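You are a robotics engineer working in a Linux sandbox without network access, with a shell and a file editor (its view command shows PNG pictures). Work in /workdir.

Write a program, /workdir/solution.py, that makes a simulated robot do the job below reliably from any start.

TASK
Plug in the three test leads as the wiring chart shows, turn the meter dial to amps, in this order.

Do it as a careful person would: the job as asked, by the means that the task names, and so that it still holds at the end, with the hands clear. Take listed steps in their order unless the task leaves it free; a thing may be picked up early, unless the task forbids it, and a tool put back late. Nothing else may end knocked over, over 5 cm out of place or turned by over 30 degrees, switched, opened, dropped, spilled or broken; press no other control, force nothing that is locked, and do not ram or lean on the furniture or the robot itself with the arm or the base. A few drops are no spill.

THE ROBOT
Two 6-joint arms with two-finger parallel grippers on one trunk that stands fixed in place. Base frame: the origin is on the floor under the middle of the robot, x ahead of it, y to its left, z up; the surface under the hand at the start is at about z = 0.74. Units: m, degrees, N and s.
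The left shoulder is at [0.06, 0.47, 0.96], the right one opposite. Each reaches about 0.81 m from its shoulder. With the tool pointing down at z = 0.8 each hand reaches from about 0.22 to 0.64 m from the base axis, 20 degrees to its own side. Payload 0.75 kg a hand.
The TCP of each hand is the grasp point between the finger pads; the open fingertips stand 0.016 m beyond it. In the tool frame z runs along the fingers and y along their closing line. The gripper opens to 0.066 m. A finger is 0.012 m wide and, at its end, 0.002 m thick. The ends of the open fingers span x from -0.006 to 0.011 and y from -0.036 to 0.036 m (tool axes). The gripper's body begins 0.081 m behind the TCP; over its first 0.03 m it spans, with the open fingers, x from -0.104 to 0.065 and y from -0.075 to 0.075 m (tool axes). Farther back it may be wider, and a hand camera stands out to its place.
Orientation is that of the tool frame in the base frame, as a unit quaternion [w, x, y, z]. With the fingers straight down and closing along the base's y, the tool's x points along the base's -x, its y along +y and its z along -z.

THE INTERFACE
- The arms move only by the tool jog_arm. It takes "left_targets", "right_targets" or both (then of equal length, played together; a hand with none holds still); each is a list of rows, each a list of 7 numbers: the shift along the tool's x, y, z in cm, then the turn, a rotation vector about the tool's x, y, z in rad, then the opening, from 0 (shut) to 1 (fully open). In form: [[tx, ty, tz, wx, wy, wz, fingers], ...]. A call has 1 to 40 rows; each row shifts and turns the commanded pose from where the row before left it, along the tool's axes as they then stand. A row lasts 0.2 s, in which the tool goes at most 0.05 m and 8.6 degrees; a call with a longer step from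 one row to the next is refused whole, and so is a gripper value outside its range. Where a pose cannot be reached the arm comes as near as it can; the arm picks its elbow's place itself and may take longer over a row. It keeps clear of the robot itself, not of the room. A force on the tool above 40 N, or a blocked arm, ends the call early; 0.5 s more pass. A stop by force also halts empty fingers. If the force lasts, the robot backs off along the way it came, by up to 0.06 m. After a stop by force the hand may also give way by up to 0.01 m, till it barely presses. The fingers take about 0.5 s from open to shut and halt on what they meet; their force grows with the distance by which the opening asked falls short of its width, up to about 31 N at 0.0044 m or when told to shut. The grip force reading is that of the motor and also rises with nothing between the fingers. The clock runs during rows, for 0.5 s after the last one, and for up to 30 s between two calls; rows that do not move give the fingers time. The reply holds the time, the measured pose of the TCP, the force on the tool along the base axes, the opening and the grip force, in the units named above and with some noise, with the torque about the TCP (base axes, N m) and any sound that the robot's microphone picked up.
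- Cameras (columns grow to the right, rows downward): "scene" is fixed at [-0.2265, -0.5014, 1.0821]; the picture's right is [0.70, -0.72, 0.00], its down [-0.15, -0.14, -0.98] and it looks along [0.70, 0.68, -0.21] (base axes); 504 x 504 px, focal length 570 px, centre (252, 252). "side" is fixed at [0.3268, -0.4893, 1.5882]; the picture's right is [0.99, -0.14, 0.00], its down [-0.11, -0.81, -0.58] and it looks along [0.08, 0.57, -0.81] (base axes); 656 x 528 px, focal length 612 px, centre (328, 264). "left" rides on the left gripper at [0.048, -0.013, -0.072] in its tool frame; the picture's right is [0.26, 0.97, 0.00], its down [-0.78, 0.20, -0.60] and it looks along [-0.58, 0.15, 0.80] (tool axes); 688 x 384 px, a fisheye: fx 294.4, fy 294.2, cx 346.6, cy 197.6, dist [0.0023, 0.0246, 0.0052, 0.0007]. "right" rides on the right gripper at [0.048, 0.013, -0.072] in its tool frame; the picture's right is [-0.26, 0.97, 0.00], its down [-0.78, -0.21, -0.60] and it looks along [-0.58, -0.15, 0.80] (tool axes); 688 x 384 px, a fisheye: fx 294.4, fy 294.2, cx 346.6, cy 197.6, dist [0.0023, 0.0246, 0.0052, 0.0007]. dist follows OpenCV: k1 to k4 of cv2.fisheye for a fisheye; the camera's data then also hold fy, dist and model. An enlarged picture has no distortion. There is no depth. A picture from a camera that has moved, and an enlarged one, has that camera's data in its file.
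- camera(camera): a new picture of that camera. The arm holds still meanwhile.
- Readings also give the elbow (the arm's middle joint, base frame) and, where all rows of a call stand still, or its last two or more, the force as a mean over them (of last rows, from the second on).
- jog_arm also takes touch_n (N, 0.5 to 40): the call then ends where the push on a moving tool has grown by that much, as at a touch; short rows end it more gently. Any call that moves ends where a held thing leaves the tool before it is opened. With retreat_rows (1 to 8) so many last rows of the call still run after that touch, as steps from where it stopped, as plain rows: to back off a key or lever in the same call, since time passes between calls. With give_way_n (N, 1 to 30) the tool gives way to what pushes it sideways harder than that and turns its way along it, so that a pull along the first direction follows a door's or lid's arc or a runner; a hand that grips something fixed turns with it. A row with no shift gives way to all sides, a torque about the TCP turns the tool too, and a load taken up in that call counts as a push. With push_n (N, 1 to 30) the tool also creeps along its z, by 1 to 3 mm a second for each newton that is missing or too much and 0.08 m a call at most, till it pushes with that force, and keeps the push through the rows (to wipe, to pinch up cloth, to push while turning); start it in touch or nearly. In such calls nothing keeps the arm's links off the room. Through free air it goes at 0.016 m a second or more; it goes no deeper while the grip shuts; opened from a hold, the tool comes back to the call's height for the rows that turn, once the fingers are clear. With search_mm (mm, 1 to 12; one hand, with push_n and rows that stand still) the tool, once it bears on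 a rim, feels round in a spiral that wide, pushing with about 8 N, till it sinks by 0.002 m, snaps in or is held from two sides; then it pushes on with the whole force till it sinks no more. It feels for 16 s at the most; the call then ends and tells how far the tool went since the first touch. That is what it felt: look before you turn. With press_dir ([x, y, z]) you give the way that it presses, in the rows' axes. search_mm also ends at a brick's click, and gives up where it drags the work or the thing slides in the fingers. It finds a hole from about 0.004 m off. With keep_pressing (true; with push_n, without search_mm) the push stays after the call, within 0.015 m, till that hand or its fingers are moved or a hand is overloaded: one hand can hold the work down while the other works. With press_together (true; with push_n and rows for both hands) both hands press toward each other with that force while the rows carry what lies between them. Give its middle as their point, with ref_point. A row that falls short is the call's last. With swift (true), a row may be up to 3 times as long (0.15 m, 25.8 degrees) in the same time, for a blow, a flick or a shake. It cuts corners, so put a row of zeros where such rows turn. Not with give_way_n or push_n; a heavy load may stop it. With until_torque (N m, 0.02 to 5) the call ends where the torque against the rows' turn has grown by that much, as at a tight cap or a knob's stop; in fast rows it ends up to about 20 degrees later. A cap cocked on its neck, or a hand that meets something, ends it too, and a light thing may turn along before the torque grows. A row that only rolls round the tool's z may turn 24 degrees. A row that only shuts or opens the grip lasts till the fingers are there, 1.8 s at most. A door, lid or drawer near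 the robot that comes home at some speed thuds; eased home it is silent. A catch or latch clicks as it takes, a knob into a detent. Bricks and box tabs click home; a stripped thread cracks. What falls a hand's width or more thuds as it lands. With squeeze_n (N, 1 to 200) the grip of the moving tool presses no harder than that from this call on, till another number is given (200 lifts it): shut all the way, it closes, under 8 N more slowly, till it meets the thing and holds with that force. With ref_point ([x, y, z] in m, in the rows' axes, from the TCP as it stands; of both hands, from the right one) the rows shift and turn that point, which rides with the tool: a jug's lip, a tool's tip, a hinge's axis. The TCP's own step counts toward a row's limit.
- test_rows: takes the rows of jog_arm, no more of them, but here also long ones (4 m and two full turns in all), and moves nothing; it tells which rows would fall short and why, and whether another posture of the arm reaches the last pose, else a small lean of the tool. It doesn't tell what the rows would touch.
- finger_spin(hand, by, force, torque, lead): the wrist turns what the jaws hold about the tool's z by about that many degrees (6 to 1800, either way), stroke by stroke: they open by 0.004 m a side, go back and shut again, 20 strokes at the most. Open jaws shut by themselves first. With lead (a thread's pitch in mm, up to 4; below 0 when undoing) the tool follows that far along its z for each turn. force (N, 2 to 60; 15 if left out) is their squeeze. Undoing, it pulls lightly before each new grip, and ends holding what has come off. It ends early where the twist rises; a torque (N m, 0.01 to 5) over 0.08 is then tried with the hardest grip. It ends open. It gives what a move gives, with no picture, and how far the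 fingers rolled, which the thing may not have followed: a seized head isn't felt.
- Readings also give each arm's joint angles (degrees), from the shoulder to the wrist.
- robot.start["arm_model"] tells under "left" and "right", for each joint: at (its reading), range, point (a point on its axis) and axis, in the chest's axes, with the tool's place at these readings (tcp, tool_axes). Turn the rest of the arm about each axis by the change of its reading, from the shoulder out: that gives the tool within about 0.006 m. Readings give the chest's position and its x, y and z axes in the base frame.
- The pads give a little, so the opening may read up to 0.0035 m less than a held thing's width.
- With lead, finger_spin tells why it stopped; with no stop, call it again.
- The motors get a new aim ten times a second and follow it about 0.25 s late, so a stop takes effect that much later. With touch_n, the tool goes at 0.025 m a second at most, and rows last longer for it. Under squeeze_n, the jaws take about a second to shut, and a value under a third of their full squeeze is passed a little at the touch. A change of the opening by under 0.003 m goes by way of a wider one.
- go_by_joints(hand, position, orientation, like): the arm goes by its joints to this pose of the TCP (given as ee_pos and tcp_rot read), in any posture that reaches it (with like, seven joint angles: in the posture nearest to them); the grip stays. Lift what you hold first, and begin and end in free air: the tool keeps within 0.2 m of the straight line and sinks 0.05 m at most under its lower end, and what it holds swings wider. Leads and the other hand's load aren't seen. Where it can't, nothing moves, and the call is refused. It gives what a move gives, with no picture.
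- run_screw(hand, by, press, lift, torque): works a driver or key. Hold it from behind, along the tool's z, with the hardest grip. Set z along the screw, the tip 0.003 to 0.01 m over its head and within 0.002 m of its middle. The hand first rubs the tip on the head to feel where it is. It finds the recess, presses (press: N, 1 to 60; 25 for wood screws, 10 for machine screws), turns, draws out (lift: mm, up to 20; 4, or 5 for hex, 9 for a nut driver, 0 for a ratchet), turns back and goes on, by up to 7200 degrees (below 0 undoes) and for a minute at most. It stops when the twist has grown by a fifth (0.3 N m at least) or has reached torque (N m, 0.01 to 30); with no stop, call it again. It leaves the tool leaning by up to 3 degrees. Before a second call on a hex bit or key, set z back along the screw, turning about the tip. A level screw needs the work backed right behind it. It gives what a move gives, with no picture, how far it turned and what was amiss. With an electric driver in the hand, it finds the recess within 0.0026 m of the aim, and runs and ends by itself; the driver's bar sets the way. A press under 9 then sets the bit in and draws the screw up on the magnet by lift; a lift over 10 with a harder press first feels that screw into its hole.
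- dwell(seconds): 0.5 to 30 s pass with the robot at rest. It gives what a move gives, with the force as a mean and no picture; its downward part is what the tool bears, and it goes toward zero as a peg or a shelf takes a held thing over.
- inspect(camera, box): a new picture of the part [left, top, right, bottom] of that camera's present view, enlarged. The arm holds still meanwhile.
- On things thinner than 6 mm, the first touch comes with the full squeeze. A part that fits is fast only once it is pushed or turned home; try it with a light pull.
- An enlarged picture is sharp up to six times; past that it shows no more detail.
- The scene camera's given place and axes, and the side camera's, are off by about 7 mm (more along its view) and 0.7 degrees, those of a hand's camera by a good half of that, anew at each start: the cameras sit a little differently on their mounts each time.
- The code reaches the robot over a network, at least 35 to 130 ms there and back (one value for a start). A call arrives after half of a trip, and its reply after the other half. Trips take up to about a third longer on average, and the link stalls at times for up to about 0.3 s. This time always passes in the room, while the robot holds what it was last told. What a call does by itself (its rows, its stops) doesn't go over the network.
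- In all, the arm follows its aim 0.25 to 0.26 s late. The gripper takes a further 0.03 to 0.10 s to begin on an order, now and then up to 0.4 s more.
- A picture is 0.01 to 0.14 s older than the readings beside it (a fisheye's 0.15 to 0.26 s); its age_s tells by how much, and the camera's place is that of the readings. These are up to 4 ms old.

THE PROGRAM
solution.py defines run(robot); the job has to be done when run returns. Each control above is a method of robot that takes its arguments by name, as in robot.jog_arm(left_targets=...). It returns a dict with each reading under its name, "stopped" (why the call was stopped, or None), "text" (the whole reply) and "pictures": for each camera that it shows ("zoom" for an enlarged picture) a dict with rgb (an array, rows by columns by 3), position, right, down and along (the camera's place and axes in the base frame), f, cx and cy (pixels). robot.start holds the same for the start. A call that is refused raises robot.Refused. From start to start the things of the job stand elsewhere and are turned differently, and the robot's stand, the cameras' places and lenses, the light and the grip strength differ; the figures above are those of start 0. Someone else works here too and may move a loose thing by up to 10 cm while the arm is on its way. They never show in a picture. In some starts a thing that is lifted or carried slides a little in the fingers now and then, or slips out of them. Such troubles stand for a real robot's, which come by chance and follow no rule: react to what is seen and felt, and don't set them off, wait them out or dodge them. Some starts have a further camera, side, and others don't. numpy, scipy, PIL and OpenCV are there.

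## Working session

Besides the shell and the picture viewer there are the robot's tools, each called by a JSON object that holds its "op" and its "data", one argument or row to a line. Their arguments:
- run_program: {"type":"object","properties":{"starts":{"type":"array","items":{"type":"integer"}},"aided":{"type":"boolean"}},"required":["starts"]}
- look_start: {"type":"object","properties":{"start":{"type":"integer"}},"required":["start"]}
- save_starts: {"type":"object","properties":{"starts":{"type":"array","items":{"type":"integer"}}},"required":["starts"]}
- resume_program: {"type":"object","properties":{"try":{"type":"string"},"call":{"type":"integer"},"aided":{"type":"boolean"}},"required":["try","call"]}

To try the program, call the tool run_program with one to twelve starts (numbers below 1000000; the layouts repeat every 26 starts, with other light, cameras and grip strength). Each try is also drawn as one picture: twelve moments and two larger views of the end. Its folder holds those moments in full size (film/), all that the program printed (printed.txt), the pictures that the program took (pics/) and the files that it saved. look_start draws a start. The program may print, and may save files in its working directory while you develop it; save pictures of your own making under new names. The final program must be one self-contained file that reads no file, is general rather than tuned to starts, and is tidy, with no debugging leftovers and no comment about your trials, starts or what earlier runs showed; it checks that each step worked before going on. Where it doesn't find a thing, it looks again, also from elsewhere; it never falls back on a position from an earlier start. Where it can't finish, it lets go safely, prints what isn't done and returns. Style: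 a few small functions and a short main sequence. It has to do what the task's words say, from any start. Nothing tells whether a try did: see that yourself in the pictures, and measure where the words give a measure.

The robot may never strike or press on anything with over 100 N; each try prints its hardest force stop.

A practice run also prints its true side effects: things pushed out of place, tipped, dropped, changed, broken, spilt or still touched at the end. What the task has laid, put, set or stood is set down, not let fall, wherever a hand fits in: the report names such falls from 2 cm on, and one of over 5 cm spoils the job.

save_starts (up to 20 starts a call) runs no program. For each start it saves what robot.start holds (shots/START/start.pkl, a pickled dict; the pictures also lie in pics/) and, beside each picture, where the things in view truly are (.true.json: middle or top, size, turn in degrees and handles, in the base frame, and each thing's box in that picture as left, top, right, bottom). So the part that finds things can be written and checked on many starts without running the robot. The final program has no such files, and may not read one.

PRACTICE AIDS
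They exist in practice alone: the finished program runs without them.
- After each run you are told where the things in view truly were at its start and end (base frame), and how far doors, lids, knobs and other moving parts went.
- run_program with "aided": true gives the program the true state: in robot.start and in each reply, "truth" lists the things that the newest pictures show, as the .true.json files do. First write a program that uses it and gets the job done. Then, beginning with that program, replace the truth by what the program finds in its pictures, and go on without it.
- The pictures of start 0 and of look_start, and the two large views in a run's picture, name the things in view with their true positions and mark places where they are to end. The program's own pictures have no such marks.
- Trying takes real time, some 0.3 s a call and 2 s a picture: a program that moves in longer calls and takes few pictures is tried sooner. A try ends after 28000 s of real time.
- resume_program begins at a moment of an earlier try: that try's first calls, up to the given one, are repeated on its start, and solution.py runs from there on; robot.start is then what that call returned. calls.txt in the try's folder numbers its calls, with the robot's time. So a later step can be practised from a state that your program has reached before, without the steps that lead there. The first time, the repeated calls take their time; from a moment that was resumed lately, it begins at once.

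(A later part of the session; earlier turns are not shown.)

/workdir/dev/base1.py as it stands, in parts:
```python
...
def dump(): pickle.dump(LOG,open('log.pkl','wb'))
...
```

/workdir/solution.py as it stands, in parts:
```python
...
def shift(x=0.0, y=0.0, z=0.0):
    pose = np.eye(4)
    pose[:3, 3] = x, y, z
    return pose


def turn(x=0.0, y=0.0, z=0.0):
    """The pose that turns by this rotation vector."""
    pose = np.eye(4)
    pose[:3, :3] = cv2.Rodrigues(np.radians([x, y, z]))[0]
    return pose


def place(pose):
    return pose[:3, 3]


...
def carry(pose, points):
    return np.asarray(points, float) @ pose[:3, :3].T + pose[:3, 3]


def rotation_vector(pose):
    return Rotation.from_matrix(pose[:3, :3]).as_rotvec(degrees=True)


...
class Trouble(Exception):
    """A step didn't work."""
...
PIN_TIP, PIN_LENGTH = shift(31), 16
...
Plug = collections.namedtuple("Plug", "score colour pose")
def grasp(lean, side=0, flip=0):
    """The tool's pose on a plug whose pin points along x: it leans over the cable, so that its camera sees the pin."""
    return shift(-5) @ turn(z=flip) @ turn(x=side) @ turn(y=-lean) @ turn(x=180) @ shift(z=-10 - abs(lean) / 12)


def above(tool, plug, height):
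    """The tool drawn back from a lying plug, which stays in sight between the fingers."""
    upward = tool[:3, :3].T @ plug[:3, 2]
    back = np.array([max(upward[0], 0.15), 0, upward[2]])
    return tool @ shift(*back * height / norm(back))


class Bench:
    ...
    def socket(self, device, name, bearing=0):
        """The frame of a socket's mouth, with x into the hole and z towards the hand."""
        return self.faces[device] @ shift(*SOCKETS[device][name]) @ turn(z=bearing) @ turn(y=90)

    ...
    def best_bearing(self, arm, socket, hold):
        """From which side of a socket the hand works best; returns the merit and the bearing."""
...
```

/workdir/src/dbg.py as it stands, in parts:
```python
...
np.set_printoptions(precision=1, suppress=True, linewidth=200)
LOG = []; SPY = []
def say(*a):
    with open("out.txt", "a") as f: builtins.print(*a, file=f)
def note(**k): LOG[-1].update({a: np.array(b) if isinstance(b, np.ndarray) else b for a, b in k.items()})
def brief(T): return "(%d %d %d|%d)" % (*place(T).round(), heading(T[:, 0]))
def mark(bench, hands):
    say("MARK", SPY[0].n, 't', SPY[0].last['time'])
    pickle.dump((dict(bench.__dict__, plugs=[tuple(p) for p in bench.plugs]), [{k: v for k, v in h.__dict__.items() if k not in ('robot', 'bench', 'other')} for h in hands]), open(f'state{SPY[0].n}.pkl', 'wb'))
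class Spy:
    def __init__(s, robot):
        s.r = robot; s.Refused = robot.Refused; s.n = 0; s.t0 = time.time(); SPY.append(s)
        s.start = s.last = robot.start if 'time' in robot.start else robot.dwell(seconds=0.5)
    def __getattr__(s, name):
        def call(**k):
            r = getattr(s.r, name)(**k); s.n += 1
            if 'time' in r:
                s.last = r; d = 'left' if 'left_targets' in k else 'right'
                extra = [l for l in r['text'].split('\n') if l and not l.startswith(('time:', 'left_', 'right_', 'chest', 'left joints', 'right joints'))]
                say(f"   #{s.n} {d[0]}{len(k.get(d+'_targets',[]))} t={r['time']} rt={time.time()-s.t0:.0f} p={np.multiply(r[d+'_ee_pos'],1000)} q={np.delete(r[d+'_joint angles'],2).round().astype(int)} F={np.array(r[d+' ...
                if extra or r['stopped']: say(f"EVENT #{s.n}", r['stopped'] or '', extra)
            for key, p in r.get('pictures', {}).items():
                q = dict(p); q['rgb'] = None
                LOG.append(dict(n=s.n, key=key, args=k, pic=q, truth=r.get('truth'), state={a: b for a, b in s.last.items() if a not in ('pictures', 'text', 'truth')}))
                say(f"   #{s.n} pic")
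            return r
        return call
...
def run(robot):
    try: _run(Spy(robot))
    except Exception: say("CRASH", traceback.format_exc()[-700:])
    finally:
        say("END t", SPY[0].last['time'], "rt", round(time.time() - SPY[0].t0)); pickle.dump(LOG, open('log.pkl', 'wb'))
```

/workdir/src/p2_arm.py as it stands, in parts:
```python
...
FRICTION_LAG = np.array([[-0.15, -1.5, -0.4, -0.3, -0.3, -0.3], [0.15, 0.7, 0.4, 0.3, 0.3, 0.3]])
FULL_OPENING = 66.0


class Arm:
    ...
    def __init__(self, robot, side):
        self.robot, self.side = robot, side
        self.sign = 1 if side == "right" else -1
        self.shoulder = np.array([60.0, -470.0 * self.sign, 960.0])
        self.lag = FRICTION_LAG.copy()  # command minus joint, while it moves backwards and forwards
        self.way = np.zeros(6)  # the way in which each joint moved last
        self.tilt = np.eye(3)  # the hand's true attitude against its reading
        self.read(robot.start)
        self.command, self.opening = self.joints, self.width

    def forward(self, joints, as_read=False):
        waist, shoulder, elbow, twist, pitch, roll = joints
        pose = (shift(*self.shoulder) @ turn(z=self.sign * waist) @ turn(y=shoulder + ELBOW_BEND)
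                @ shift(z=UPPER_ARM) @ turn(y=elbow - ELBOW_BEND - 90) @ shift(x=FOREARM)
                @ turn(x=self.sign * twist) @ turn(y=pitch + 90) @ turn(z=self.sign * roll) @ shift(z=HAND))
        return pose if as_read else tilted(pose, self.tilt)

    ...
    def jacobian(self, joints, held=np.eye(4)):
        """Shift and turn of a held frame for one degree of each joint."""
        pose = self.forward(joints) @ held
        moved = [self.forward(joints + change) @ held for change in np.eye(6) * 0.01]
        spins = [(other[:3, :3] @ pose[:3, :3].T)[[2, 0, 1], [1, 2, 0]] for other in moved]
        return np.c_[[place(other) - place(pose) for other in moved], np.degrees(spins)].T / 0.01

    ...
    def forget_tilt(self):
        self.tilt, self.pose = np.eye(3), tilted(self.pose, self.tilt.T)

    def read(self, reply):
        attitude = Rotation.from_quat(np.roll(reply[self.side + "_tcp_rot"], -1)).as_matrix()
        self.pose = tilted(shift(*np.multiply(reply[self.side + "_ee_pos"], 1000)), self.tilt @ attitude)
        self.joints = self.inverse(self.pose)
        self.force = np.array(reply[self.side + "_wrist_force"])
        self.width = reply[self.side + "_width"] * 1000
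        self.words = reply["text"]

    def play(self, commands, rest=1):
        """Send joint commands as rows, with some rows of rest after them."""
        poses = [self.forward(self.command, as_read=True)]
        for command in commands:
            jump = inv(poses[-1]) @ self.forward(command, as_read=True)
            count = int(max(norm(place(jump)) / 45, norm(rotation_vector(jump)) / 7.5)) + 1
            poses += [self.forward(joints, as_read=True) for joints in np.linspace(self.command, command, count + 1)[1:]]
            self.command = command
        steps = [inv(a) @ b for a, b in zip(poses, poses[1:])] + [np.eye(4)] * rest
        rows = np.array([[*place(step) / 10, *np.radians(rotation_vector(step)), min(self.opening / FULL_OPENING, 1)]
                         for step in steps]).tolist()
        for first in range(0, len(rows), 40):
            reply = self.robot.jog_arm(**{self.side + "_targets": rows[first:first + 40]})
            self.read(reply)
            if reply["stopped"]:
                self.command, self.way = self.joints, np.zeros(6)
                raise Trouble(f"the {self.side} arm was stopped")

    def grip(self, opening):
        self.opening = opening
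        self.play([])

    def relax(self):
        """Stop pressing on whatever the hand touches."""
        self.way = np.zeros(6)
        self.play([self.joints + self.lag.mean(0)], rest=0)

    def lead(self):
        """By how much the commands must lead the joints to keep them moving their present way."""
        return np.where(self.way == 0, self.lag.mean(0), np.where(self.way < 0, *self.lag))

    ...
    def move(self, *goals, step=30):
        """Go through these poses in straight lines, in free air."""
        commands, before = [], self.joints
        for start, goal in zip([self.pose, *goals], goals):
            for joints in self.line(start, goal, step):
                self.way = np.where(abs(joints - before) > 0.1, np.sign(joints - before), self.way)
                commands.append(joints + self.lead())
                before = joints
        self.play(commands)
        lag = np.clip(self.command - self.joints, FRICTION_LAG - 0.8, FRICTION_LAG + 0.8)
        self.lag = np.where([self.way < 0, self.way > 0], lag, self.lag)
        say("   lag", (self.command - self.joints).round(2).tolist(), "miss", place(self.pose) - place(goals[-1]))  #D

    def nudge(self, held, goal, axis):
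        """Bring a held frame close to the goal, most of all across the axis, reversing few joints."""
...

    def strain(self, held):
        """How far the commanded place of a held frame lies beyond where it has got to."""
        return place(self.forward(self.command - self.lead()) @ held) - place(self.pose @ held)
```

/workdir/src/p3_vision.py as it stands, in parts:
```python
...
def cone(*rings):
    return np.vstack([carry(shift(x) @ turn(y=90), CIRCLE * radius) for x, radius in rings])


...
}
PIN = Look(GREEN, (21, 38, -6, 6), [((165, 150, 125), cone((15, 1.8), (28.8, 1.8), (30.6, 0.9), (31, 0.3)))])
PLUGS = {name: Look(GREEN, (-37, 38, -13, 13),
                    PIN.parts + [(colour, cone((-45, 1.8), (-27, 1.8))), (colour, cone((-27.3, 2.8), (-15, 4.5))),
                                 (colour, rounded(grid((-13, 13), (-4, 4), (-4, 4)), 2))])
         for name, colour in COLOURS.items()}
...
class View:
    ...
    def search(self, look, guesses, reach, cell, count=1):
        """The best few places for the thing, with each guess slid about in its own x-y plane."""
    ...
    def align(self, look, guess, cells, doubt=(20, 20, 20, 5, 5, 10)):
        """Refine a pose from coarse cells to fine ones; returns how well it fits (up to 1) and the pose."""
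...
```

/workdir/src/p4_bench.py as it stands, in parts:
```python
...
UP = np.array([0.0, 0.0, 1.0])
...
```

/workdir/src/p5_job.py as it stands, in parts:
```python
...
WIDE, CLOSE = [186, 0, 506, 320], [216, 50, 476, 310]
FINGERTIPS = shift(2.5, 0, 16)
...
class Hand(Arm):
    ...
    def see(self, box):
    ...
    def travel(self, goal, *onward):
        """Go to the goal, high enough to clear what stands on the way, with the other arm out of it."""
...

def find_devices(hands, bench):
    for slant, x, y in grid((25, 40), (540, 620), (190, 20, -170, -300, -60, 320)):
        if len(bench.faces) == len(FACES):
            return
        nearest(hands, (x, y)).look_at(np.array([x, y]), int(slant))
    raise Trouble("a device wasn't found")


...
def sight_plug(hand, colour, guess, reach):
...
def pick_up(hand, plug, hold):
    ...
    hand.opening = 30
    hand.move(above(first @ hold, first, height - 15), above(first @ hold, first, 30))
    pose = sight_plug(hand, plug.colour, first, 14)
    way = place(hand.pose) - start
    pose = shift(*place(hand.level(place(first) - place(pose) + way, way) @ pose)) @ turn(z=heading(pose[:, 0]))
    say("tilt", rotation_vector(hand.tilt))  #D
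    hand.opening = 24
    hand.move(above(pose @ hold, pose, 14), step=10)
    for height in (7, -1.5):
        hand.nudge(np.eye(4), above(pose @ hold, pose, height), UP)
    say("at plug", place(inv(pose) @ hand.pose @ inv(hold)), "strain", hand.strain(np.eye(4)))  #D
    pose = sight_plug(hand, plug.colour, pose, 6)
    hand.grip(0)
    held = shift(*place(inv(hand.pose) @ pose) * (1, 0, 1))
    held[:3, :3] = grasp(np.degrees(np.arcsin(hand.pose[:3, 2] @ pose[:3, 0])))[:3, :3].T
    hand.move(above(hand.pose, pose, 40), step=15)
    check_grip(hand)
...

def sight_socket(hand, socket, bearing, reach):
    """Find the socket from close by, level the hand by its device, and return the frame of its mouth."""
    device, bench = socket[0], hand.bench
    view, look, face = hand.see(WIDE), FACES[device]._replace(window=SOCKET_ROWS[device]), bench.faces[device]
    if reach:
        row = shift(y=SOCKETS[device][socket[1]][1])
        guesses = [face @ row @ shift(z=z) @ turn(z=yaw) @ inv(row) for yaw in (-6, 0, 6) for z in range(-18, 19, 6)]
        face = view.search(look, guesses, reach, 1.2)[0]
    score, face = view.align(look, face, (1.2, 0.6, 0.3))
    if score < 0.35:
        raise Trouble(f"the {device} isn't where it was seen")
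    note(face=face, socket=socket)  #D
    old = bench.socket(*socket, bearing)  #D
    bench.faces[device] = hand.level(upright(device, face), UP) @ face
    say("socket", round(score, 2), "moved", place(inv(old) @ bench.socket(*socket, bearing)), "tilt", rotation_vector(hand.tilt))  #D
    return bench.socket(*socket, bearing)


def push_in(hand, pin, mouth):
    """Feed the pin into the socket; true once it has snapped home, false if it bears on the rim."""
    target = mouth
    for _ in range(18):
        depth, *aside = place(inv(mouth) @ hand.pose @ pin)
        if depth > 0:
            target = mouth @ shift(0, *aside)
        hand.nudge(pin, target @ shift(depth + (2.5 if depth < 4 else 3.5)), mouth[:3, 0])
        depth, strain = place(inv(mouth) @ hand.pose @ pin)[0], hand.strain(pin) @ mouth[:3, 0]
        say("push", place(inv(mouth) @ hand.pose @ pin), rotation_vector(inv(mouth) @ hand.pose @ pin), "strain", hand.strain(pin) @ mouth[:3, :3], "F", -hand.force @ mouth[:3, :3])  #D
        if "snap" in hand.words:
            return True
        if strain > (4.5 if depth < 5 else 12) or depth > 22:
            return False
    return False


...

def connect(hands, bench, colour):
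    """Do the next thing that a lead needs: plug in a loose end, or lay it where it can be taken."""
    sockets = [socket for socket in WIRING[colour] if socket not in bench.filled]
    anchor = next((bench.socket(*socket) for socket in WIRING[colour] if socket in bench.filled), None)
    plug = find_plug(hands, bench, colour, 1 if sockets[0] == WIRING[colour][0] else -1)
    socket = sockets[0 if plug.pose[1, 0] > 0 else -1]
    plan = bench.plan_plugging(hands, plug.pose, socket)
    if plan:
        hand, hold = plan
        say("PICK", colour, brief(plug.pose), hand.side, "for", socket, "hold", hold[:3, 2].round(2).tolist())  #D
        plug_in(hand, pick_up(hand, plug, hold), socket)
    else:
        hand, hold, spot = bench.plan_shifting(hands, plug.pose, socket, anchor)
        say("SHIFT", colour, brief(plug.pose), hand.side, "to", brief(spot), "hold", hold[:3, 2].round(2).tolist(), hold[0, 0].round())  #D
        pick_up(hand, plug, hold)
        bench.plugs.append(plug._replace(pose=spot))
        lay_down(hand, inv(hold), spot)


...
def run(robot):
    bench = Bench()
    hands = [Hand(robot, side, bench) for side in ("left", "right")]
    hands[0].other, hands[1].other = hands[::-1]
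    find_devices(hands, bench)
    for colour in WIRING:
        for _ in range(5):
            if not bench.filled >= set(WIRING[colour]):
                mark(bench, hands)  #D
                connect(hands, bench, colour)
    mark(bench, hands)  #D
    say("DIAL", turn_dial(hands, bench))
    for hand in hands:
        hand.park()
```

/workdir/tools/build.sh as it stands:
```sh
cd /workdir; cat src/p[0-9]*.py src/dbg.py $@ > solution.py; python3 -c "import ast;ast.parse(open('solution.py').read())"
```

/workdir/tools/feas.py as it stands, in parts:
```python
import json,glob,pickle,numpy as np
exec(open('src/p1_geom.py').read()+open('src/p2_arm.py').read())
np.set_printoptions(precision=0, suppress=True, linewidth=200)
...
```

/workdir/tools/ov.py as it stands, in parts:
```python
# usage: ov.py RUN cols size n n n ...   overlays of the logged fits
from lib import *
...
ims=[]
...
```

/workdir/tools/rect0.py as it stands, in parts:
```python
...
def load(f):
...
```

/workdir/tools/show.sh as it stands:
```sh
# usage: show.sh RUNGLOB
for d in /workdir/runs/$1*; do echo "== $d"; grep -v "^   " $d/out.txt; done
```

View /workdir/v/o.png

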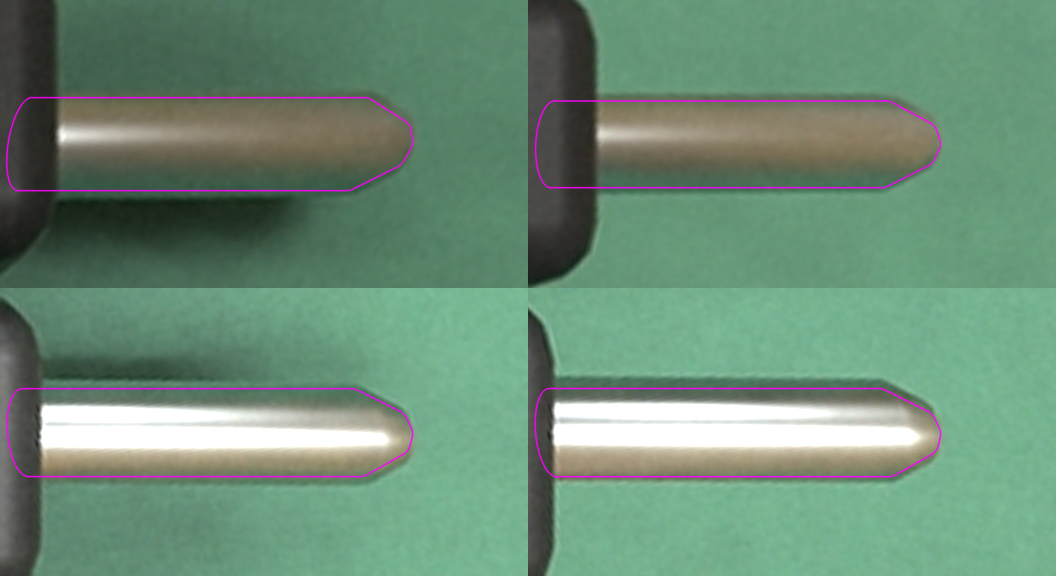

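```bash
cd /workdir && python3 - <<'E'
s=open('src/p3_vision.py').read()
s=s.replace("cone((15, 1.8), (28.8, 1.8), (30.6, 0.9), (31, 0.3))","cone((15, 1.9), (28.8, 1.9), (30.6, 1), (31, 0.3))")
open('src/p3_vision.py','w').write(s)

s=open('src/p2_arm.py').read()
s=s.replace('''        self.tilt = np.eye(3)  # the hand's true attitude against its reading
''','''        self.sag = np.zeros(6)  # any further lag that the joints show in free air
        self.tilt = np.eye(3)  # the hand's true attitude against its reading
''')
s=s.replace('''        say("   lag", (self.command - self.joints).round(2).tolist(), "miss", place(self.pose) - place(goals[-1]))  #D
''','''        self.tare()
        say("   lag", (self.command - self.joints).round(2).tolist(), "way", self.way.astype(int).tolist(), "miss", place(self.pose) - place(goals[-1]))  #D
''')
a=s.index('    def strain')
s=s[:a]+'''    def tare(self):
        self.sag = self.command - self.lead() - self.joints

    def strain(self, held):
        """How far the commanded place of a held frame lies beyond where it has got to."""
        return place(self.forward(self.command - self.lead() - self.sag) @ held) - place(self.pose @ held)

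    def press(self, held, frame, step, limits):
        """Nudge a held frame along this frame's axes, straining the arm by no more than the limits."""
        strain = self.strain(held) @ frame[:3, :3]
        step = np.clip(strain + step, np.negative(limits), limits) - strain
        self.nudge(held, frame @ shift(*place(inv(frame) @ self.pose @ held) + step), frame[:3, 0])
        say("  press", place(inv(frame) @ self.pose @ held), rotation_vector(inv(frame) @ self.pose @ held), "s", self.strain(held) @ frame[:3, :3], "F", (-self.force @ frame[:3, :3]).round().astype(int))  #D
        return self.strain(held) @ frame[:3, 0]

'''
open('src/p2_arm.py','w').write(s)

s=open('src/p5_job.py').read()
a=s.index('    for height in (7, -1.5):'); b=s.index('def sight_socket')
s=s[:a]+'''    touch_down(hand, pose @ hold)
    seen = sight_plug(hand, plug.colour, pose, 6)  #D
    say("at plug", place(hold @ inv(hand.pose) @ seen), "strain", hand.strain(np.eye(4)))  #D
    hand.grip(0)
    held = inv(grasp(np.degrees(np.arcsin(hand.pose[:3, 2] @ pose[:3, 0])), flip=180 * (hold[0, 0] < 0)))
    say("closed", place(inv(hand.pose @ held) @ seen))  #D
    hand.move(above(hand.pose, pose, 50), step=15)
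    check_grip(hand)
    held = sight_held(hand, plug.colour, held)
    hand.move(above(hand.pose, pose, 40))
    hand.forget_tilt()
    return held


def touch_down(hand, tool):
    """Lower the hand to this pose, and on until it bears lightly on what is under it."""
    frame = shift(*place(tool @ FINGERTIPS)) @ turn(y=90)
    for _ in range(10):
        depth, *aside = place(inv(frame) @ hand.pose @ FINGERTIPS)
        if depth < -8:
            hand.tare()
        if hand.press(inv(tool) @ frame, frame, (6, *np.negative(aside)), (6, 4, 4)) > 4 and depth > -8:
            return


def sight_held(hand, colour, held):
    """The pose of the plug in the fingers, true above all at the tip of its pin."""
    view, look = hand.see(CLOSE), PLUGS[colour]
    score, body = view.align(look, view.search(look, [hand.pose @ held], 8, 0.6)[0], (0.6, 0.3), (10, 1, 0.01, 0.01, 0.01, 0.1))
    tip_score, pose = view.align(PIN, view.search(PIN, [body], 3, 0.3)[0], (0.4, 0.2), (5, 5, 0.01, 0.01, 0.01, 0.01))
    say("in hand", round(score, 2), place(inv(hand.pose @ held) @ body), rotation_vector(inv(hand.pose @ held) @ body), "tip", round(tip_score, 2), place(inv(body) @ pose))  #D
    note(plug=pose, colour=colour)  #D
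    return inv(hand.pose) @ (pose if tip_score > 0.25 else body)


def check_grip(hand):
    if not 8 < hand.width < 16:
        raise Trouble("the plug isn't in the fingers")


def lay_down(hand, held, spot):
    tool = spot @ inv(held)
    hand.travel(above(tool, spot, 60), above(tool, spot, 18))
    touch_down(hand, tool)
    hand.relax()
    hand.grip(24)
    hand.move(above(hand.pose, spot, 90))


'''+s[b:]
a=s.index('def push_in'); b=s.index('def connect')
s=s[:a]+'''def push_in(hand, pin, socket, bearing):
    """Feed the pin into the socket, sliding it over the face if it lands beside the hole; true once it is home."""
    for attempt, aim in enumerate(((0, 0), (0, 0), (0, -2), (0, 2), (1.5, 0), (-1.5, 0), (0, -4))):
        check_grip(hand)
        mouth = sight_socket(hand, socket, bearing, 0)
        eye, tip = (place(inv(mouth) @ hand.pose @ frame) for frame in (hand.mount, pin))
        if attempt and abs(tip[0]) < 6.5:
            # The tip touches the face, which tells how far along the camera's line of sight it is.
            say("touch", tip, eye + (tip - eye) * eye[0] / (eye[0] - tip[0]))  #D
            tip = eye + (tip - eye) * eye[0] / (eye[0] - tip[0])
            pin[:3, 3] = carry(inv(hand.pose) @ mouth, tip)
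        note(pin=pin)  #D
        deepest, stalls = tip[0], 0
        while stalls < 3 and tip[0] < PIN_LENGTH + 6:
            if tip[0] > 6.5:
                strain = hand.press(pin, mouth, (3.5, 0, 0), (12, 2, 2))
            else:
                strain = hand.press(pin, mouth, (2.5, *(aim - tip[1:])), (5, 5, 5))
            tip = place(inv(mouth) @ hand.pose @ pin)
            if "snap" in hand.words:
                return True
            if tip[0] < -3.5:
                hand.tare()
            deepest, stalls = (tip[0], 0) if tip[0] > deepest + 0.8 else (deepest, stalls + 1)
    return False


def plug_in(hand, held, socket):
    bench = hand.bench
    mark(bench, hand, held=held, socket=socket)  #D
    bearing = bench.best_bearing(hand, socket, inv(held))[1]
    pin, mouth = held @ PIN_TIP, bench.socket(*socket, bearing)
    say("INSERT", socket, hand.side, "bearing", np.round(bench.best_bearing(hand, socket, inv(held))))  #D
    hand.travel(mouth @ shift(-70, 0, 55) @ inv(pin), mouth @ shift(-38, 0, 20) @ inv(pin))
    check_grip(hand)
    mouth = sight_socket(hand, socket, bearing, 40)
    hand.move(mouth @ shift(-20) @ inv(pin), mouth @ shift(-11) @ inv(pin), step=10)
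    hand.nudge(pin, mouth @ shift(-7), mouth[:3, 0])
    hand.tare()
    done = push_in(hand, pin, socket, bearing)
    seen = sight_socket(hand, socket, bearing, 0)  #D
    note(pin=held @ PIN_TIP, done=done)  #D
    say("RESULT", socket, done, "pin at", place(inv(seen) @ hand.pose @ held @ PIN_TIP), rotation_vector(inv(seen) @ hand.pose @ pin))  #D
    hand.relax()
    if not done:
        hand.move(shift(*-30 * mouth[:3, 0]) @ hand.pose, step=6)
        raise Trouble(f"the plug didn't go into {socket[0]} {socket[1]}")
    bench.filled.add(socket)
    hand.grip(19)
    hand.move(hand.pose @ shift(z=-30), shift(z=40) @ hand.pose @ shift(z=-70), step=12)
    hand.forget_tilt()


'''+s[b:]
s=s.replace("mark(bench, hands)","mark(bench, hands[0])")
s=s.replace('''    find_devices(hands, bench)
    for colour''','''    restore(bench, hands)  #D
    find_devices(hands, bench)
    for colour''')
open('src/p5_job.py','w').write(s)

s=open('src/dbg.py').read()
a=s.index('def mark'); b=s.index('class Spy')
s=s[:a]+'''STATE = None
def mark(bench, hand, **extra):
    say("MARK", SPY[0].n, 't', SPY[0].last['time'])
    pickle.dump((SPY[0].n, dict(bench.__dict__, plugs=[tuple(p) for p in bench.plugs]), {h.side: {k: v for k, v in h.__dict__.items() if k not in ('robot', 'bench', 'other')} for h in (hand, hand.other)}, hand.side, extra), open(f'state{SPY[0].n}.pkl', 'wb'))
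def restore(bench, hands):
    if STATE:
        import base64
        SPY[0].n, b, hs, side, extra = pickle.loads(base64.b64decode(STATE))
        bench.__dict__.update(b, plugs=[Plug(*p) for p in b['plugs']])
        for h in hands: h.__dict__.update(hs[h.side])
        if extra: plug_in(hands[side == 'right'], **extra)
'''+s[b:]
open('src/dbg.py','w').write(s)
E
cat > tools/resume.sh <<'E'
# usage: resume.sh RUN CALL : builds a solution.py that starts from that mark
cd /workdir; echo "STATE = '$(base64 -w0 runs/$1*/state$2.pkl)'" > /tmp/state.py; sh tools/build.sh /tmp/state.py
E
sh tools/resume.sh 019 42
```

```text
(no output)
```

{"op": "resume_program", "data": {
  "try": "019_start15",
  "call": 42,
  "aided": true
}}

```text
start 15: the program ran to its end; ended at 72 s after 0 calls; force stops 0; side effects: none; picture: runs/020_start15/film.png
truly, at the start (base frame, m): red test lead middle [0.28, -0.052, 0.743]; red banana plug middle [0.268, 0.209, 0.746], turned -82.0 degrees; red banana plug middle [0.291, -0.314, 0.746], turned -104.0 degrees; yellow test lead middle [0.33, 0.022, 0.743]; yellow banana plug middle [0.347, 0.218, 0.746], turned -78.0 degrees; yellow banana plug middle [0.313, -0.174, 0.746], turned -108.0 degrees; black test lead middle [0.402, 0.012, 0.743]; black banana plug middle [0.44, 0.226, 0.746], turned -87.0 degrees; black banana plug middle [0.365, -0.201, 0.746], turned -122.0 degrees; meter dial middle [0.522, -0.174, 0.782], turned to 0.0 degrees (shut 0.0, open 135.0); orange multimeter middle [0.534, -0.174, 0.758], turned -89.0 degrees; bench supply middle [0.59, 0.171, 0.81], turned -90.0 degrees; teal microscope camera middle [0.303, 0.348, 0.759], turned -84.0 degrees; test jig middle [0.572,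 -0.027, 0.759], turned -118.0 degrees
truly, at the end (base frame, m): red test lead middle [0.28, -0.052, 0.743]; red banana plug middle [0.268, 0.209, 0.746], turned -82.0 degrees; red banana plug middle [0.291, -0.314, 0.746], turned -104.0 degrees; yellow test lead middle [0.33, 0.022, 0.743]; yellow banana plug middle [0.347, 0.218, 0.746], turned -77.0 degrees; yellow banana plug middle [0.313, -0.174, 0.746], turned -108.0 degrees; black test lead middle [0.377, 0.049, 0.753]; black banana plug middle [0.487, 0.2, 0.782], turned -107.0 degrees; black banana plug middle [0.366, -0.163, 0.746], turned 143.0 degrees; meter dial middle [0.522, -0.174, 0.782], turned to 0.0 degrees (shut 0.0, open 135.0); bench supply middle [0.59, 0.171, 0.81], turned -90.0 degrees; eyepiece middle [0.438, 0.372, 0.764], turned -90.0 degrees; rubber eye cup middle [0.372, 0.372, 0.747], turned -90.0 degrees; teal microscope camera middle [0.303, 0.348, 0.759], turned -84.0 degrees; binocular head middle [0.529, 0.373, 0.77], turned -94.0 degrees; eyepiece middle [0.438, 0.442, 0.764], turned -90.0 degrees
truly, parts that move: meter dial turns from 0 (shut) to 135 (open) degrees: 0 at the start, 0 to 0 on the way, 0 at the end
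```

```bash
cd /workdir && sh tools/show.sh 020
```

```text
== /workdir/runs/020_start15
CRASH Traceback (most recent call last):
  File "solution.py", line 944, in run
  File "solution.py", line 893, in run
  File "solution.py", line 920, in restore
ValueError: not enough values to unpack (expected 5, got 2)

END t 71.9 rt 0
```

```bash
cd /workdir && python3 - <<'E'
import pickle
b,h=pickle.load(open('runs/019_start15/state42.pkl','rb'))
pickle.dump((42,b,{x['side']:x for x in h},'left',{}),open('runs/019_start15/state42.pkl','wb'))
E
sh tools/resume.sh 019 42
```

```text
(no output)
```

{"op": "resume_program", "data": {
  "try": "019_start15",
  "call": 42,
  "aided": true
}}

```text
start 15: the program ran to its end; ended at 151 s after 67 calls; force stops 1, the hardest at 40 N; side effects: black plug b is still touched; picture: runs/021_start15/film.png
truly, at the start (base frame, m): red test lead middle [0.28, -0.052, 0.743]; red banana plug middle [0.268, 0.209, 0.746], turned -82.0 degrees; red banana plug middle [0.291, -0.314, 0.746], turned -104.0 degrees; yellow test lead middle [0.33, 0.022, 0.743]; yellow banana plug middle [0.347, 0.218, 0.746], turned -78.0 degrees; yellow banana plug middle [0.313, -0.174, 0.746], turned -108.0 degrees; black test lead middle [0.402, 0.012, 0.743]; black banana plug middle [0.44, 0.226, 0.746], turned -87.0 degrees; black banana plug middle [0.365, -0.201, 0.746], turned -122.0 degrees; meter dial middle [0.522, -0.174, 0.782], turned to 0.0 degrees (shut 0.0, open 135.0); orange multimeter middle [0.534, -0.174, 0.758], turned -89.0 degrees; bench supply middle [0.59, 0.171, 0.81], turned -90.0 degrees; teal microscope camera middle [0.303, 0.348, 0.759], turned -84.0 degrees; test jig middle [0.572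, -0.027, 0.759], turned -118.0 degrees
truly, at the end (base frame, m): red test lead middle [0.28, -0.052, 0.743]; red banana plug middle [0.268, 0.209, 0.746], turned -82.0 degrees; red banana plug middle [0.291, -0.314, 0.746], turned -104.0 degrees; yellow test lead middle [0.33, 0.022, 0.743]; yellow banana plug middle [0.347, 0.218, 0.746], turned -77.0 degrees; yellow banana plug middle [0.313, -0.174, 0.746], turned -108.0 degrees; black test lead middle [0.478, 0.113, 0.784]; black banana plug middle [0.487, 0.2, 0.782], turned -83.0 degrees; black banana plug middle [0.562, 0.03, 0.79], turned -169.0 degrees; meter dial middle [0.522, -0.174, 0.782], turned to 0.0 degrees (shut 0.0, open 135.0); test jig middle [0.573, -0.014, 0.759], turned -132.0 degrees; bench supply middle [0.59, 0.171, 0.81], turned -90.0 degrees; orange multimeter middle [0.534, -0.174, 0.758], turned -89.0 degrees; wiring chart middle [0.769, -0.114, 0.873], turned -89.0 degrees; teal microscope camera middle [0.303, 0.348, 0.759], turned -84.0 degrees; red column knob middle [0.303, 0.417, 0.748], turned -90.0 degrees
truly, parts that move: meter dial turns from 0 (shut) to 135 (open) degrees: 0 at the start, 0 to 0 on the way, 0 at the end
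```

```bash
cd /workdir && sh tools/show.sh 021 | grep -v "^  press"
```

```text
== /workdir/runs/021_start15
MARK 42 t 71.9
mount right 0.68 [ 5.3 -4.2 -3. ]
LOOK right [ 370. -190.] {'meter': '(530 -163 776|-87)'} ['red 0.87 (289 -305 751|-85)', 'yellow 0.82 (309 -167 747|-93)', 'black 0.67 (362 -154 742|-77)']
PICK black (362 -154 742|-77) right for ('jig', '-') hold [0.64, -0.0, -0.77]
mount right 0.5 [-0.4 -3.5 11.5]
sight black 0.64 (354 -153 733|-78) [-2.6 -7.4 -9.4] [ 0.   0.1 -0.9]
sight black 0.54 (357 -158 733|-79) [ 4.9  2.2 -0.2] [-0.   0.1 -0.8]
tilt [-3.1 -2.2  0.3]
sight black 0.55 (360 -160 733|-78) [ 0.1  0.7 -0.9] [-0.1 -0.1  0.5]
at plug [ 0.1 -0.8 -4.3] strain [-1.7  1.2 -5.9]
closed [ 0.3  1.8 -4.2]
in hand 0.38 [-1.5  0.4 -0. ] [-0.  0.  0.] tip 0.4 [ 0.5  0.2 -0. ]
MARK 59 t 105.4
INSERT ('jig', '-') right bearing [  8. -40.]
socket 0.64 moved [0.7 3.8 9.3] tilt [-2.1 -1.8  0. ]
socket 0.73 moved [ 0.  -0.2  0.3] tilt [-2.  -1.6  0. ]
socket 0.69 moved [-0.9 -0.1 -0.2] tilt [-2.  -1.2  0. ]
touch [ 6.5 -0.  -0.9] [ 0.  -1.7  8.8]
socket 0.58 moved [ 1.4 -1.2 -0. ] tilt [-1.7 -1.5  0. ]
touch [ 5.  -1.6 -1. ] [ 0.  -3.4  7.1]
socket 0.53 moved [ 0.3 -3.2 -4.3] tilt [-1.8 -1.6  0. ]
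touch [ 1.2 -3.5  4. ] [ 0.  -3.9  6. ]
socket 0.53 moved [-0.5 -2.5 -3.1] tilt [-1.9 -1.5  0. ]
touch [-0.3 -3.9  5.5] [ 0.  -3.8  5.1]
socket 0.52 moved [ 0.7 -2.5 -3. ] tilt [-2.  -1.6  0. ]
touch [-0.  -3.8  4.6] [ 0.  -3.8  4.5]
socket 0.51 moved [ 0.1 -3.1 -2.9] tilt [-2.  -1.6  0. ]
touch [ 0.1 -3.8  3.7] [ 0.  -3.8  3.9]
socket 0.5 moved [ 0.1 -2.5 -2.7] tilt [-1.9 -1.5  0. ]
RESULT ('jig', '-') False pin at [ 12.   -0.7 -16.8] [-2.3  0.3 -0.2]
EVENT #109 stopped in row 6 (right hand): the force on the tool passed its limit at 40 N (the readings are from after the stop); the commanded pose is now the measured one ['stops so far: 1, the hardest at 40 N', 'stopped in row 6 (right hand): the force on the tool passed its limit at 40 N (the readings are from after the stop); the commanded pose is now the measured one']
CRASH  try: _run(Spy(robot))
  File "solution.py", line 899, in run
  File "solution.py", line 819, in connect
  File "solution.py", line 801, in plug_in
  File "solution.py", line 197, in move
  File "solution.py", line 158, in play
<run_path>.Trouble: the right arm was stopped

END t 151.3 rt 92
```

```bash
cd /workdir && sh tools/show.sh 021 | grep "^  press\|^socket" | head -30; tail -20 runs/021*/out.txt | grep "^   #" | cut -c1-150;  grep -B1 "^socket" runs/021_start15/out.txt | grep pic | awk '{print $1}' | tr '\n' ' '
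```

```text
  press [-7.9 -1.7 -0.6] [ 0.1 -0.   0.2] s [0.5 1.7 0.6] F [4 3 2]
  press [-3.5  0.1  0.8] [-0.5 -0.1  0.8] s [ 1.5  1.6 -0.2] F [7 5 5]
  press [-3.4  0.3  1.5] [-0.5  0.2  0.7] s [ 5.9  1.3 -1.7] F [16 15 12]
socket 0.64 moved [0.7 3.8 9.3] tilt [-2.1 -1.8  0. ]
socket 0.73 moved [ 0.  -0.2  0.3] tilt [-2.  -1.6  0. ]
  press [-5.6  0.1 -0.8] [-0.2 -0.4 -0.5] s [ 1.  -0.1  0.8] F [  5  -7 -12]
  press [-5.7 -0.7 -1.7] [-0.3 -0.2 -0.7] s [2.6 0.7 1.7] F [ 4 -2 -6]
  press [-3.3  0.6 -0.9] [-0.8 -0.8 -0.7] s [ 0.2 -0.6  0.8] F [ 4  0 -1]
  press [-1.3  0.9 -0.7] [-0.6 -0.7 -0.6] s [ 0.7 -1.5  1.6] F [ 4 -3 -5]
  press [0.4 0.3 0.6] [-0.7 -1.2 -0.7] s [ 1.5 -1.8  0.9] F [ 5 -4 -9]
  press [ 1.9  0.  -0.5] [-0.8 -1.  -0.6] s [ 2.4 -1.8  1.4] F [  6  -6 -10]
  press [ 3.8 -0.4 -1.1] [-0.9 -1.3 -0.7] s [ 3.1 -1.4  2.5] F [  5  -7 -11]
  press [ 4.3 -0.2 -1.4] [-1.  -1.5 -0.7] s [ 4.6 -1.2  3.9] F [ 7 -6 -9]
  press [ 5.3 -0.1 -1.4] [-1.3 -1.8 -0.8] s [ 4.7 -1.2  4.9] F [ 6 -2 -5]
  press [ 5.4 -0.1 -1.4] [-1.1 -1.9 -0.9] s [ 5.  -1.1  5. ] F [5 0 1]
  press [ 5.4 -0.1 -1.5] [-1.3 -1.8 -0.8] s [ 5. -1.  5.] F [5 1 2]
  press [ 5.5 -0.1 -1.5] [-1.3 -1.8 -0.8] s [ 4.9 -1.   5. ] F [4 0 1]
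socket 0.69 moved [-0.9 -0.1 -0.2] tilt [-2.  -1.2  0. ]
  press [ 3.7 -1.8  6.1] [-1.2 -1.3  0.1] s [ 1.   0.3 -1.2] F [ 10  -9 -17]
  press [ 5.  -1.4  3. ] [-0.7  0.   0. ] s [ 2.   1.1 -1.7] F [ 11  -5 -14]
  press [ 5.6 -1.7  1.2] [-0.7  0.3 -0.1] s [ 3.9  2.8 -2.9] F [ 13  -9 -21]
  press [ 6.  -1.5 -0.4] [-0.6  0.5 -0.2] s [ 4.6  4.4 -2.5] F [ 14  -9 -24]
  press [ 6.5 -2.1 -1.4] [-0.5  0.8 -0.5] s [ 4.8  5.6 -1.1] F [ 12  -7 -20]
  press [ 6.  -2.8 -2.8] [-0.3 -0.1 -1.1] s [8.8 2.7 0.4] F [ 16 -11 -24]
  press [ 6.4 -2.6 -0.8] [ 1.6 -0.5  0.9] s [4.8 4.8 1.3] F [  6  -6 -11]
socket 0.58 moved [ 1.4 -1.2 -0. ] tilt [-1.7 -1.5  0. ]
  press [ 0.6 -3.5  6.1] [1.3 0.1 1.9] s [ 4.4  5.2 -3.8] F [ 12 -11 -24]
  press [ 1.  -4.1  4.2] [1.3 0.3 2. ] s [ 4.6  5.6 -3.1] F [ 12 -11 -26]
  press [ 1.1 -4.6  3.3] [1.4 0.4 2. ] s [ 4.9  5.4 -4.1] F [ 14 -12 -25]
  press [ 1.4 -5.5  1.6] [1.6 0.8 1.7] s [ 4.7  6.  -3.2] F [ 15 -11 -25]
#61 #64 #77 #85 #91 #95 #99 #103 #107 
```

```bash
cd /workdir && grep "^   #10[5-9]" runs/021*/out.txt | cut -c1-150; python3 tools/ov.py 021 4 380 77r 77 85r 107r; tail -3 runs/021*/calls.txt | cut -c1-900
```

```text
   #105 r1 t=147.3 rt=86 p=[557.4  29.7 799.6] q=[ 53  66  44 -49  39  73] F=[-20.1 -21.8  12.8] w=11.0
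   #106 r1 t=148.2 rt=87 p=[558.6  30.7 799.3] q=[ 53  66  43 -49  40  72] F=[-18.6 -19.7  12.2] w=11.0
   #107 pic
   #108 r1 t=149.4 rt=89 p=[558.4  31.  800.1] q=[ 53  66  42 -48  40  71] F=[-13.6 -17.2   2.8] w=11.0
   #109 r6 t=151.3 rt=92 p=[553.5  29.7 803.3] q=[ 53  65  43 -46  42  69] F=[-6.5 -9.8  0.4] w=11.0
107 148.4 s inspect
108 149.4 s jog_arm
109 151.3 s jog_arm
```

View /workdir/v/o.png

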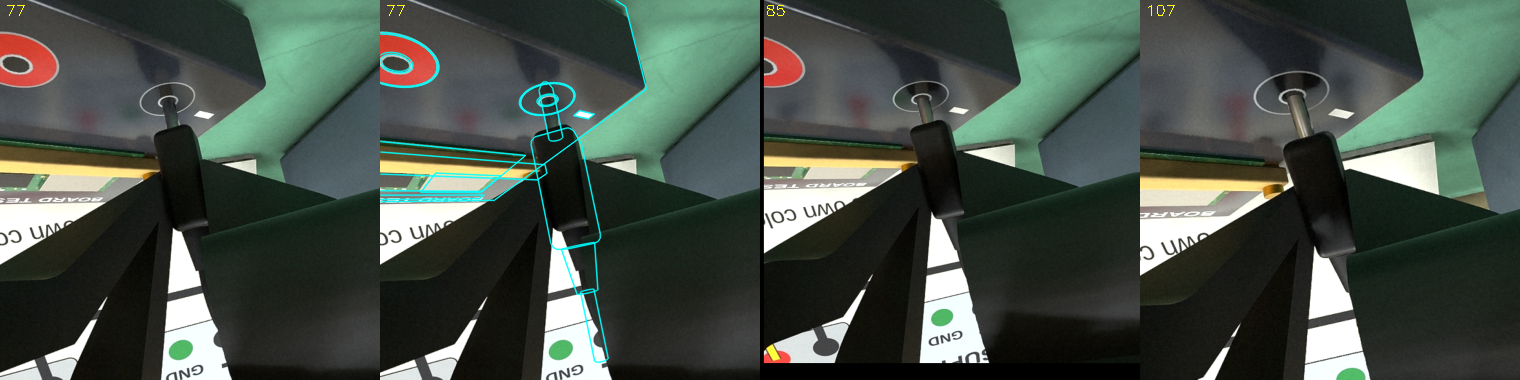

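```bash
cd /workdir && python3 - <<'E'
s=open('src/p2_arm.py').read()
s=s.replace('''FULL_OPENING = 66.0
''','''SOFTNESS = np.array([0.33, 0.22, 0.2, 0.35, 0.35, 0.35])  # degrees that a joint yields for each N m
FULL_OPENING = 66.0
''')
s=s.replace('''            self.read(reply)
''','''            self.read(reply)
            CALLS.append((SPY[0].n, self.side, self.command.copy(), self.joints, self.way, self.force, reply[self.side + "_wrist_torque"]))  #D
''')
a=s.index('    def press')
s=s[:a]+'''    def press(self, held, force):
        """Let a held frame bear with this force on what it touches."""
        torques = np.degrees(self.jacobian(self.joints, held)[:3].T @ force) / 1000
        self.play([self.joints + self.lead() + self.sag + SOFTNESS * torques], rest=0)

'''
open('src/p2_arm.py','w').write(s)

s=open('src/dbg.py').read()
s=s.replace("LOG = []; SPY = []","LOG = []; SPY = []; CALLS = []").replace("pickle.dump(LOG, open('log.pkl', 'wb'))","pickle.dump(LOG, open('log.pkl', 'wb')); pickle.dump(CALLS, open('calls.pkl', 'wb'))")
s=s.replace("STATE = None",'''def trace(tag, hand, held, frame): say("  " + tag, place(inv(frame) @ hand.pose @ held), rotation_vector(inv(frame) @ hand.pose @ held).round().astype(int), "s", (hand.strain(held) @ frame[:3, :3]).round().astype(int), "F", (-hand.force @ frame[:3, :3]).round().astype(int))
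STATE = None''')
s=s.replace("""say(f"EVENT #{s.n}", r['stopped'] or '', extra)""","""say(f"EVENT #{s.n}", r['stopped'] or '', [e for e in extra if e != r['stopped']])""").replace("'chest', 'left joints'","'chest', 'stops so far', 'left joints'")
open('src/dbg.py','w').write(s)

s=open('src/p5_job.py').read()
a=s.index('def touch_down'); b=s.index('def sight_held')
s=s[:a]+'''def advance(hand, held, frame, step, free):
    """Step a held frame along this frame's x axis until it meets something; up to `free` there is only air."""
    for _ in range(10):
        depth = place(inv(frame) @ hand.pose @ held)[0]
        if depth < free:
            hand.tare()
        elif hand.strain(held) @ frame[:3, 0] > 3.5:
            return
        hand.nudge(held, frame @ shift(depth + step), frame[:3, 0])
        trace("step", hand, held, frame)  #D


def touch_down(hand, tool):
    """Lower the hand to this pose, and on until it bears lightly on what is under it."""
    frame = shift(*place(tool @ FINGERTIPS)) @ turn(y=90)
    advance(hand, inv(tool) @ frame, frame, 4.5, -8)
    hand.press(FINGERTIPS, -2 * UP)
    trace("down", hand, inv(tool) @ frame, frame)  #D


'''+s[b:]
a=s.index('def push_in'); b=s.index('def plug_in')
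s=s[:a]+'''def push_home(hand, pin, mouth):
    """Push harder while the pin gives way; true once it snaps home, false if it stands on the face."""
    depth = start = place(inv(mouth) @ hand.pose @ pin)[0]
    force = 3
    for _ in range(16):
        hand.press(pin, force * mouth[:3, 0])
        trace(f"push {force}", hand, pin, mouth)  #D
        if "snap" in hand.words:
            return True
        before, depth = depth, place(inv(mouth) @ hand.pose @ pin)[0]
        force += 1 if depth > before + 1 else 2
        if force > (16 if depth > min(start + 4, 8) else 7) or depth > PIN_LENGTH + 10:
            break
    return False


def push_in(hand, pin, socket, bearing):
    """Feed the pin into the socket, sliding it over the face if it lands beside the hole; true once it is home."""
    mouth = sight_socket(hand, socket, bearing, 0)
    note(pin=pin)  #D
    advance(hand, pin, mouth, 2.5, -3.5)
    for aim in ((0, 0), (0, -2), (0, 2), (1.5, 0), (-1.5, 0)):
        if push_home(hand, pin, mouth):
            return True
        hand.press(pin, 1.5 * mouth[:3, 0])
        check_grip(hand)
        mouth = sight_socket(hand, socket, bearing, 0)
        # The tip touches the face, which tells how far along the camera's line of sight it is.
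        eye, tip = (place(inv(mouth) @ hand.pose @ frame) for frame in (hand.mount, pin))
        say("touch", tip, eye + (tip - eye) * eye[0] / (eye[0] - tip[0]))  #D
        if abs(tip[0]) > 4.5:
            return False
        pin[:3, 3] = carry(inv(hand.pose) @ mouth, eye + (tip - eye) * eye[0] / (eye[0] - tip[0]))
        note(pin=pin)  #D
        for _ in range(3):
            tip = place(inv(mouth) @ hand.pose @ pin)
            if tip[0] < 2:
                hand.nudge(pin, mouth @ shift(*tip + (0.5, *np.clip(aim - tip[1:], -2.5, 2.5))), mouth[:3, 0])
                trace("slide", hand, pin, mouth)  #D
    return push_home(hand, pin, mouth)


'''+s[b:]
s=s.replace('''    hand.tare()
    done = push_in''','''    done = push_in''')
open('src/p5_job.py','w').write(s)
E
sh tools/resume.sh 021 59
```

```text
(no output)
```

{"op": "resume_program", "data": {
  "try": "021_start15",
  "call": 59,
  "aided": true
}}

```text
start 15: the program ran to its end; ended at 221 s after 86 calls; force stops 0; side effects: yellow plug b is still touched; picture: runs/022_start15/film.png
truly, at the start (base frame, m): red test lead middle [0.28, -0.052, 0.743]; red banana plug middle [0.268, 0.209, 0.746], turned -82.0 degrees; red banana plug middle [0.291, -0.314, 0.746], turned -104.0 degrees; yellow test lead middle [0.33, 0.022, 0.743]; yellow banana plug middle [0.347, 0.218, 0.746], turned -78.0 degrees; yellow banana plug middle [0.313, -0.174, 0.746], turned -108.0 degrees; black test lead middle [0.402, 0.012, 0.743]; black banana plug middle [0.44, 0.226, 0.746], turned -87.0 degrees; black banana plug middle [0.365, -0.201, 0.746], turned -122.0 degrees; meter dial middle [0.522, -0.174, 0.782], turned to 0.0 degrees (shut 0.0, open 135.0); orange multimeter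 middle [0.534, -0.174, 0.758], turned -89.0 degrees; bench supply middle [0.59, 0.171, 0.81], turned -90.0 degrees; teal microscope camera middle [0.303, 0.348, 0.759], turned -84.0 degrees; test jig middle [0.572, -0.027, 0.759], turned -118.0 degrees
truly, at the end (base frame, m): red test lead middle [0.28, -0.052, 0.743]; red banana plug middle [0.268, 0.209, 0.746], turned -79.0 degrees; red banana plug middle [0.291, -0.314, 0.746], turned -104.0 degrees; yellow test lead middle [0.502, -0.09, 0.917]; yellow banana plug middle [0.526, -0.025, 0.781], turned -22.0 degrees; yellow banana plug middle [0.45, -0.159, 0.85], turned -179.0 degrees; black test lead middle [0.457, 0.103, 0.786]; black banana plug middle [0.487, 0.2, 0.782], turned -88.0 degrees; black banana plug middle [0.545, 0.01, 0.781], turned -156.0 degrees; meter dial middle [0.522, -0.174, 0.782], turned to 0.0 degrees (shut 0.0, open 135.0); orange multimeter middle [0.534, -0.174, 0.758], turned -89.0 degrees; test jig middle [0.572, -0.027, 0.759], turned -118.0 degrees; teal microscope camera middle [0.303, 0.348, 0.759], turned -84.0 degrees; red column knob middle [0.303, 0.417, 0.748], turned -90.0 degrees; short spacer middle [0.303, 0.485, 0.751], turned -97.0 degrees; wiring chart middle [0.769, -0.114, 0.873], turned -89.0 degrees
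truly, parts that move: meter dial turns from 0 (shut) to 135 (open) degrees: 0 at the start, 0 to 0 on the way, 0 at the end
```

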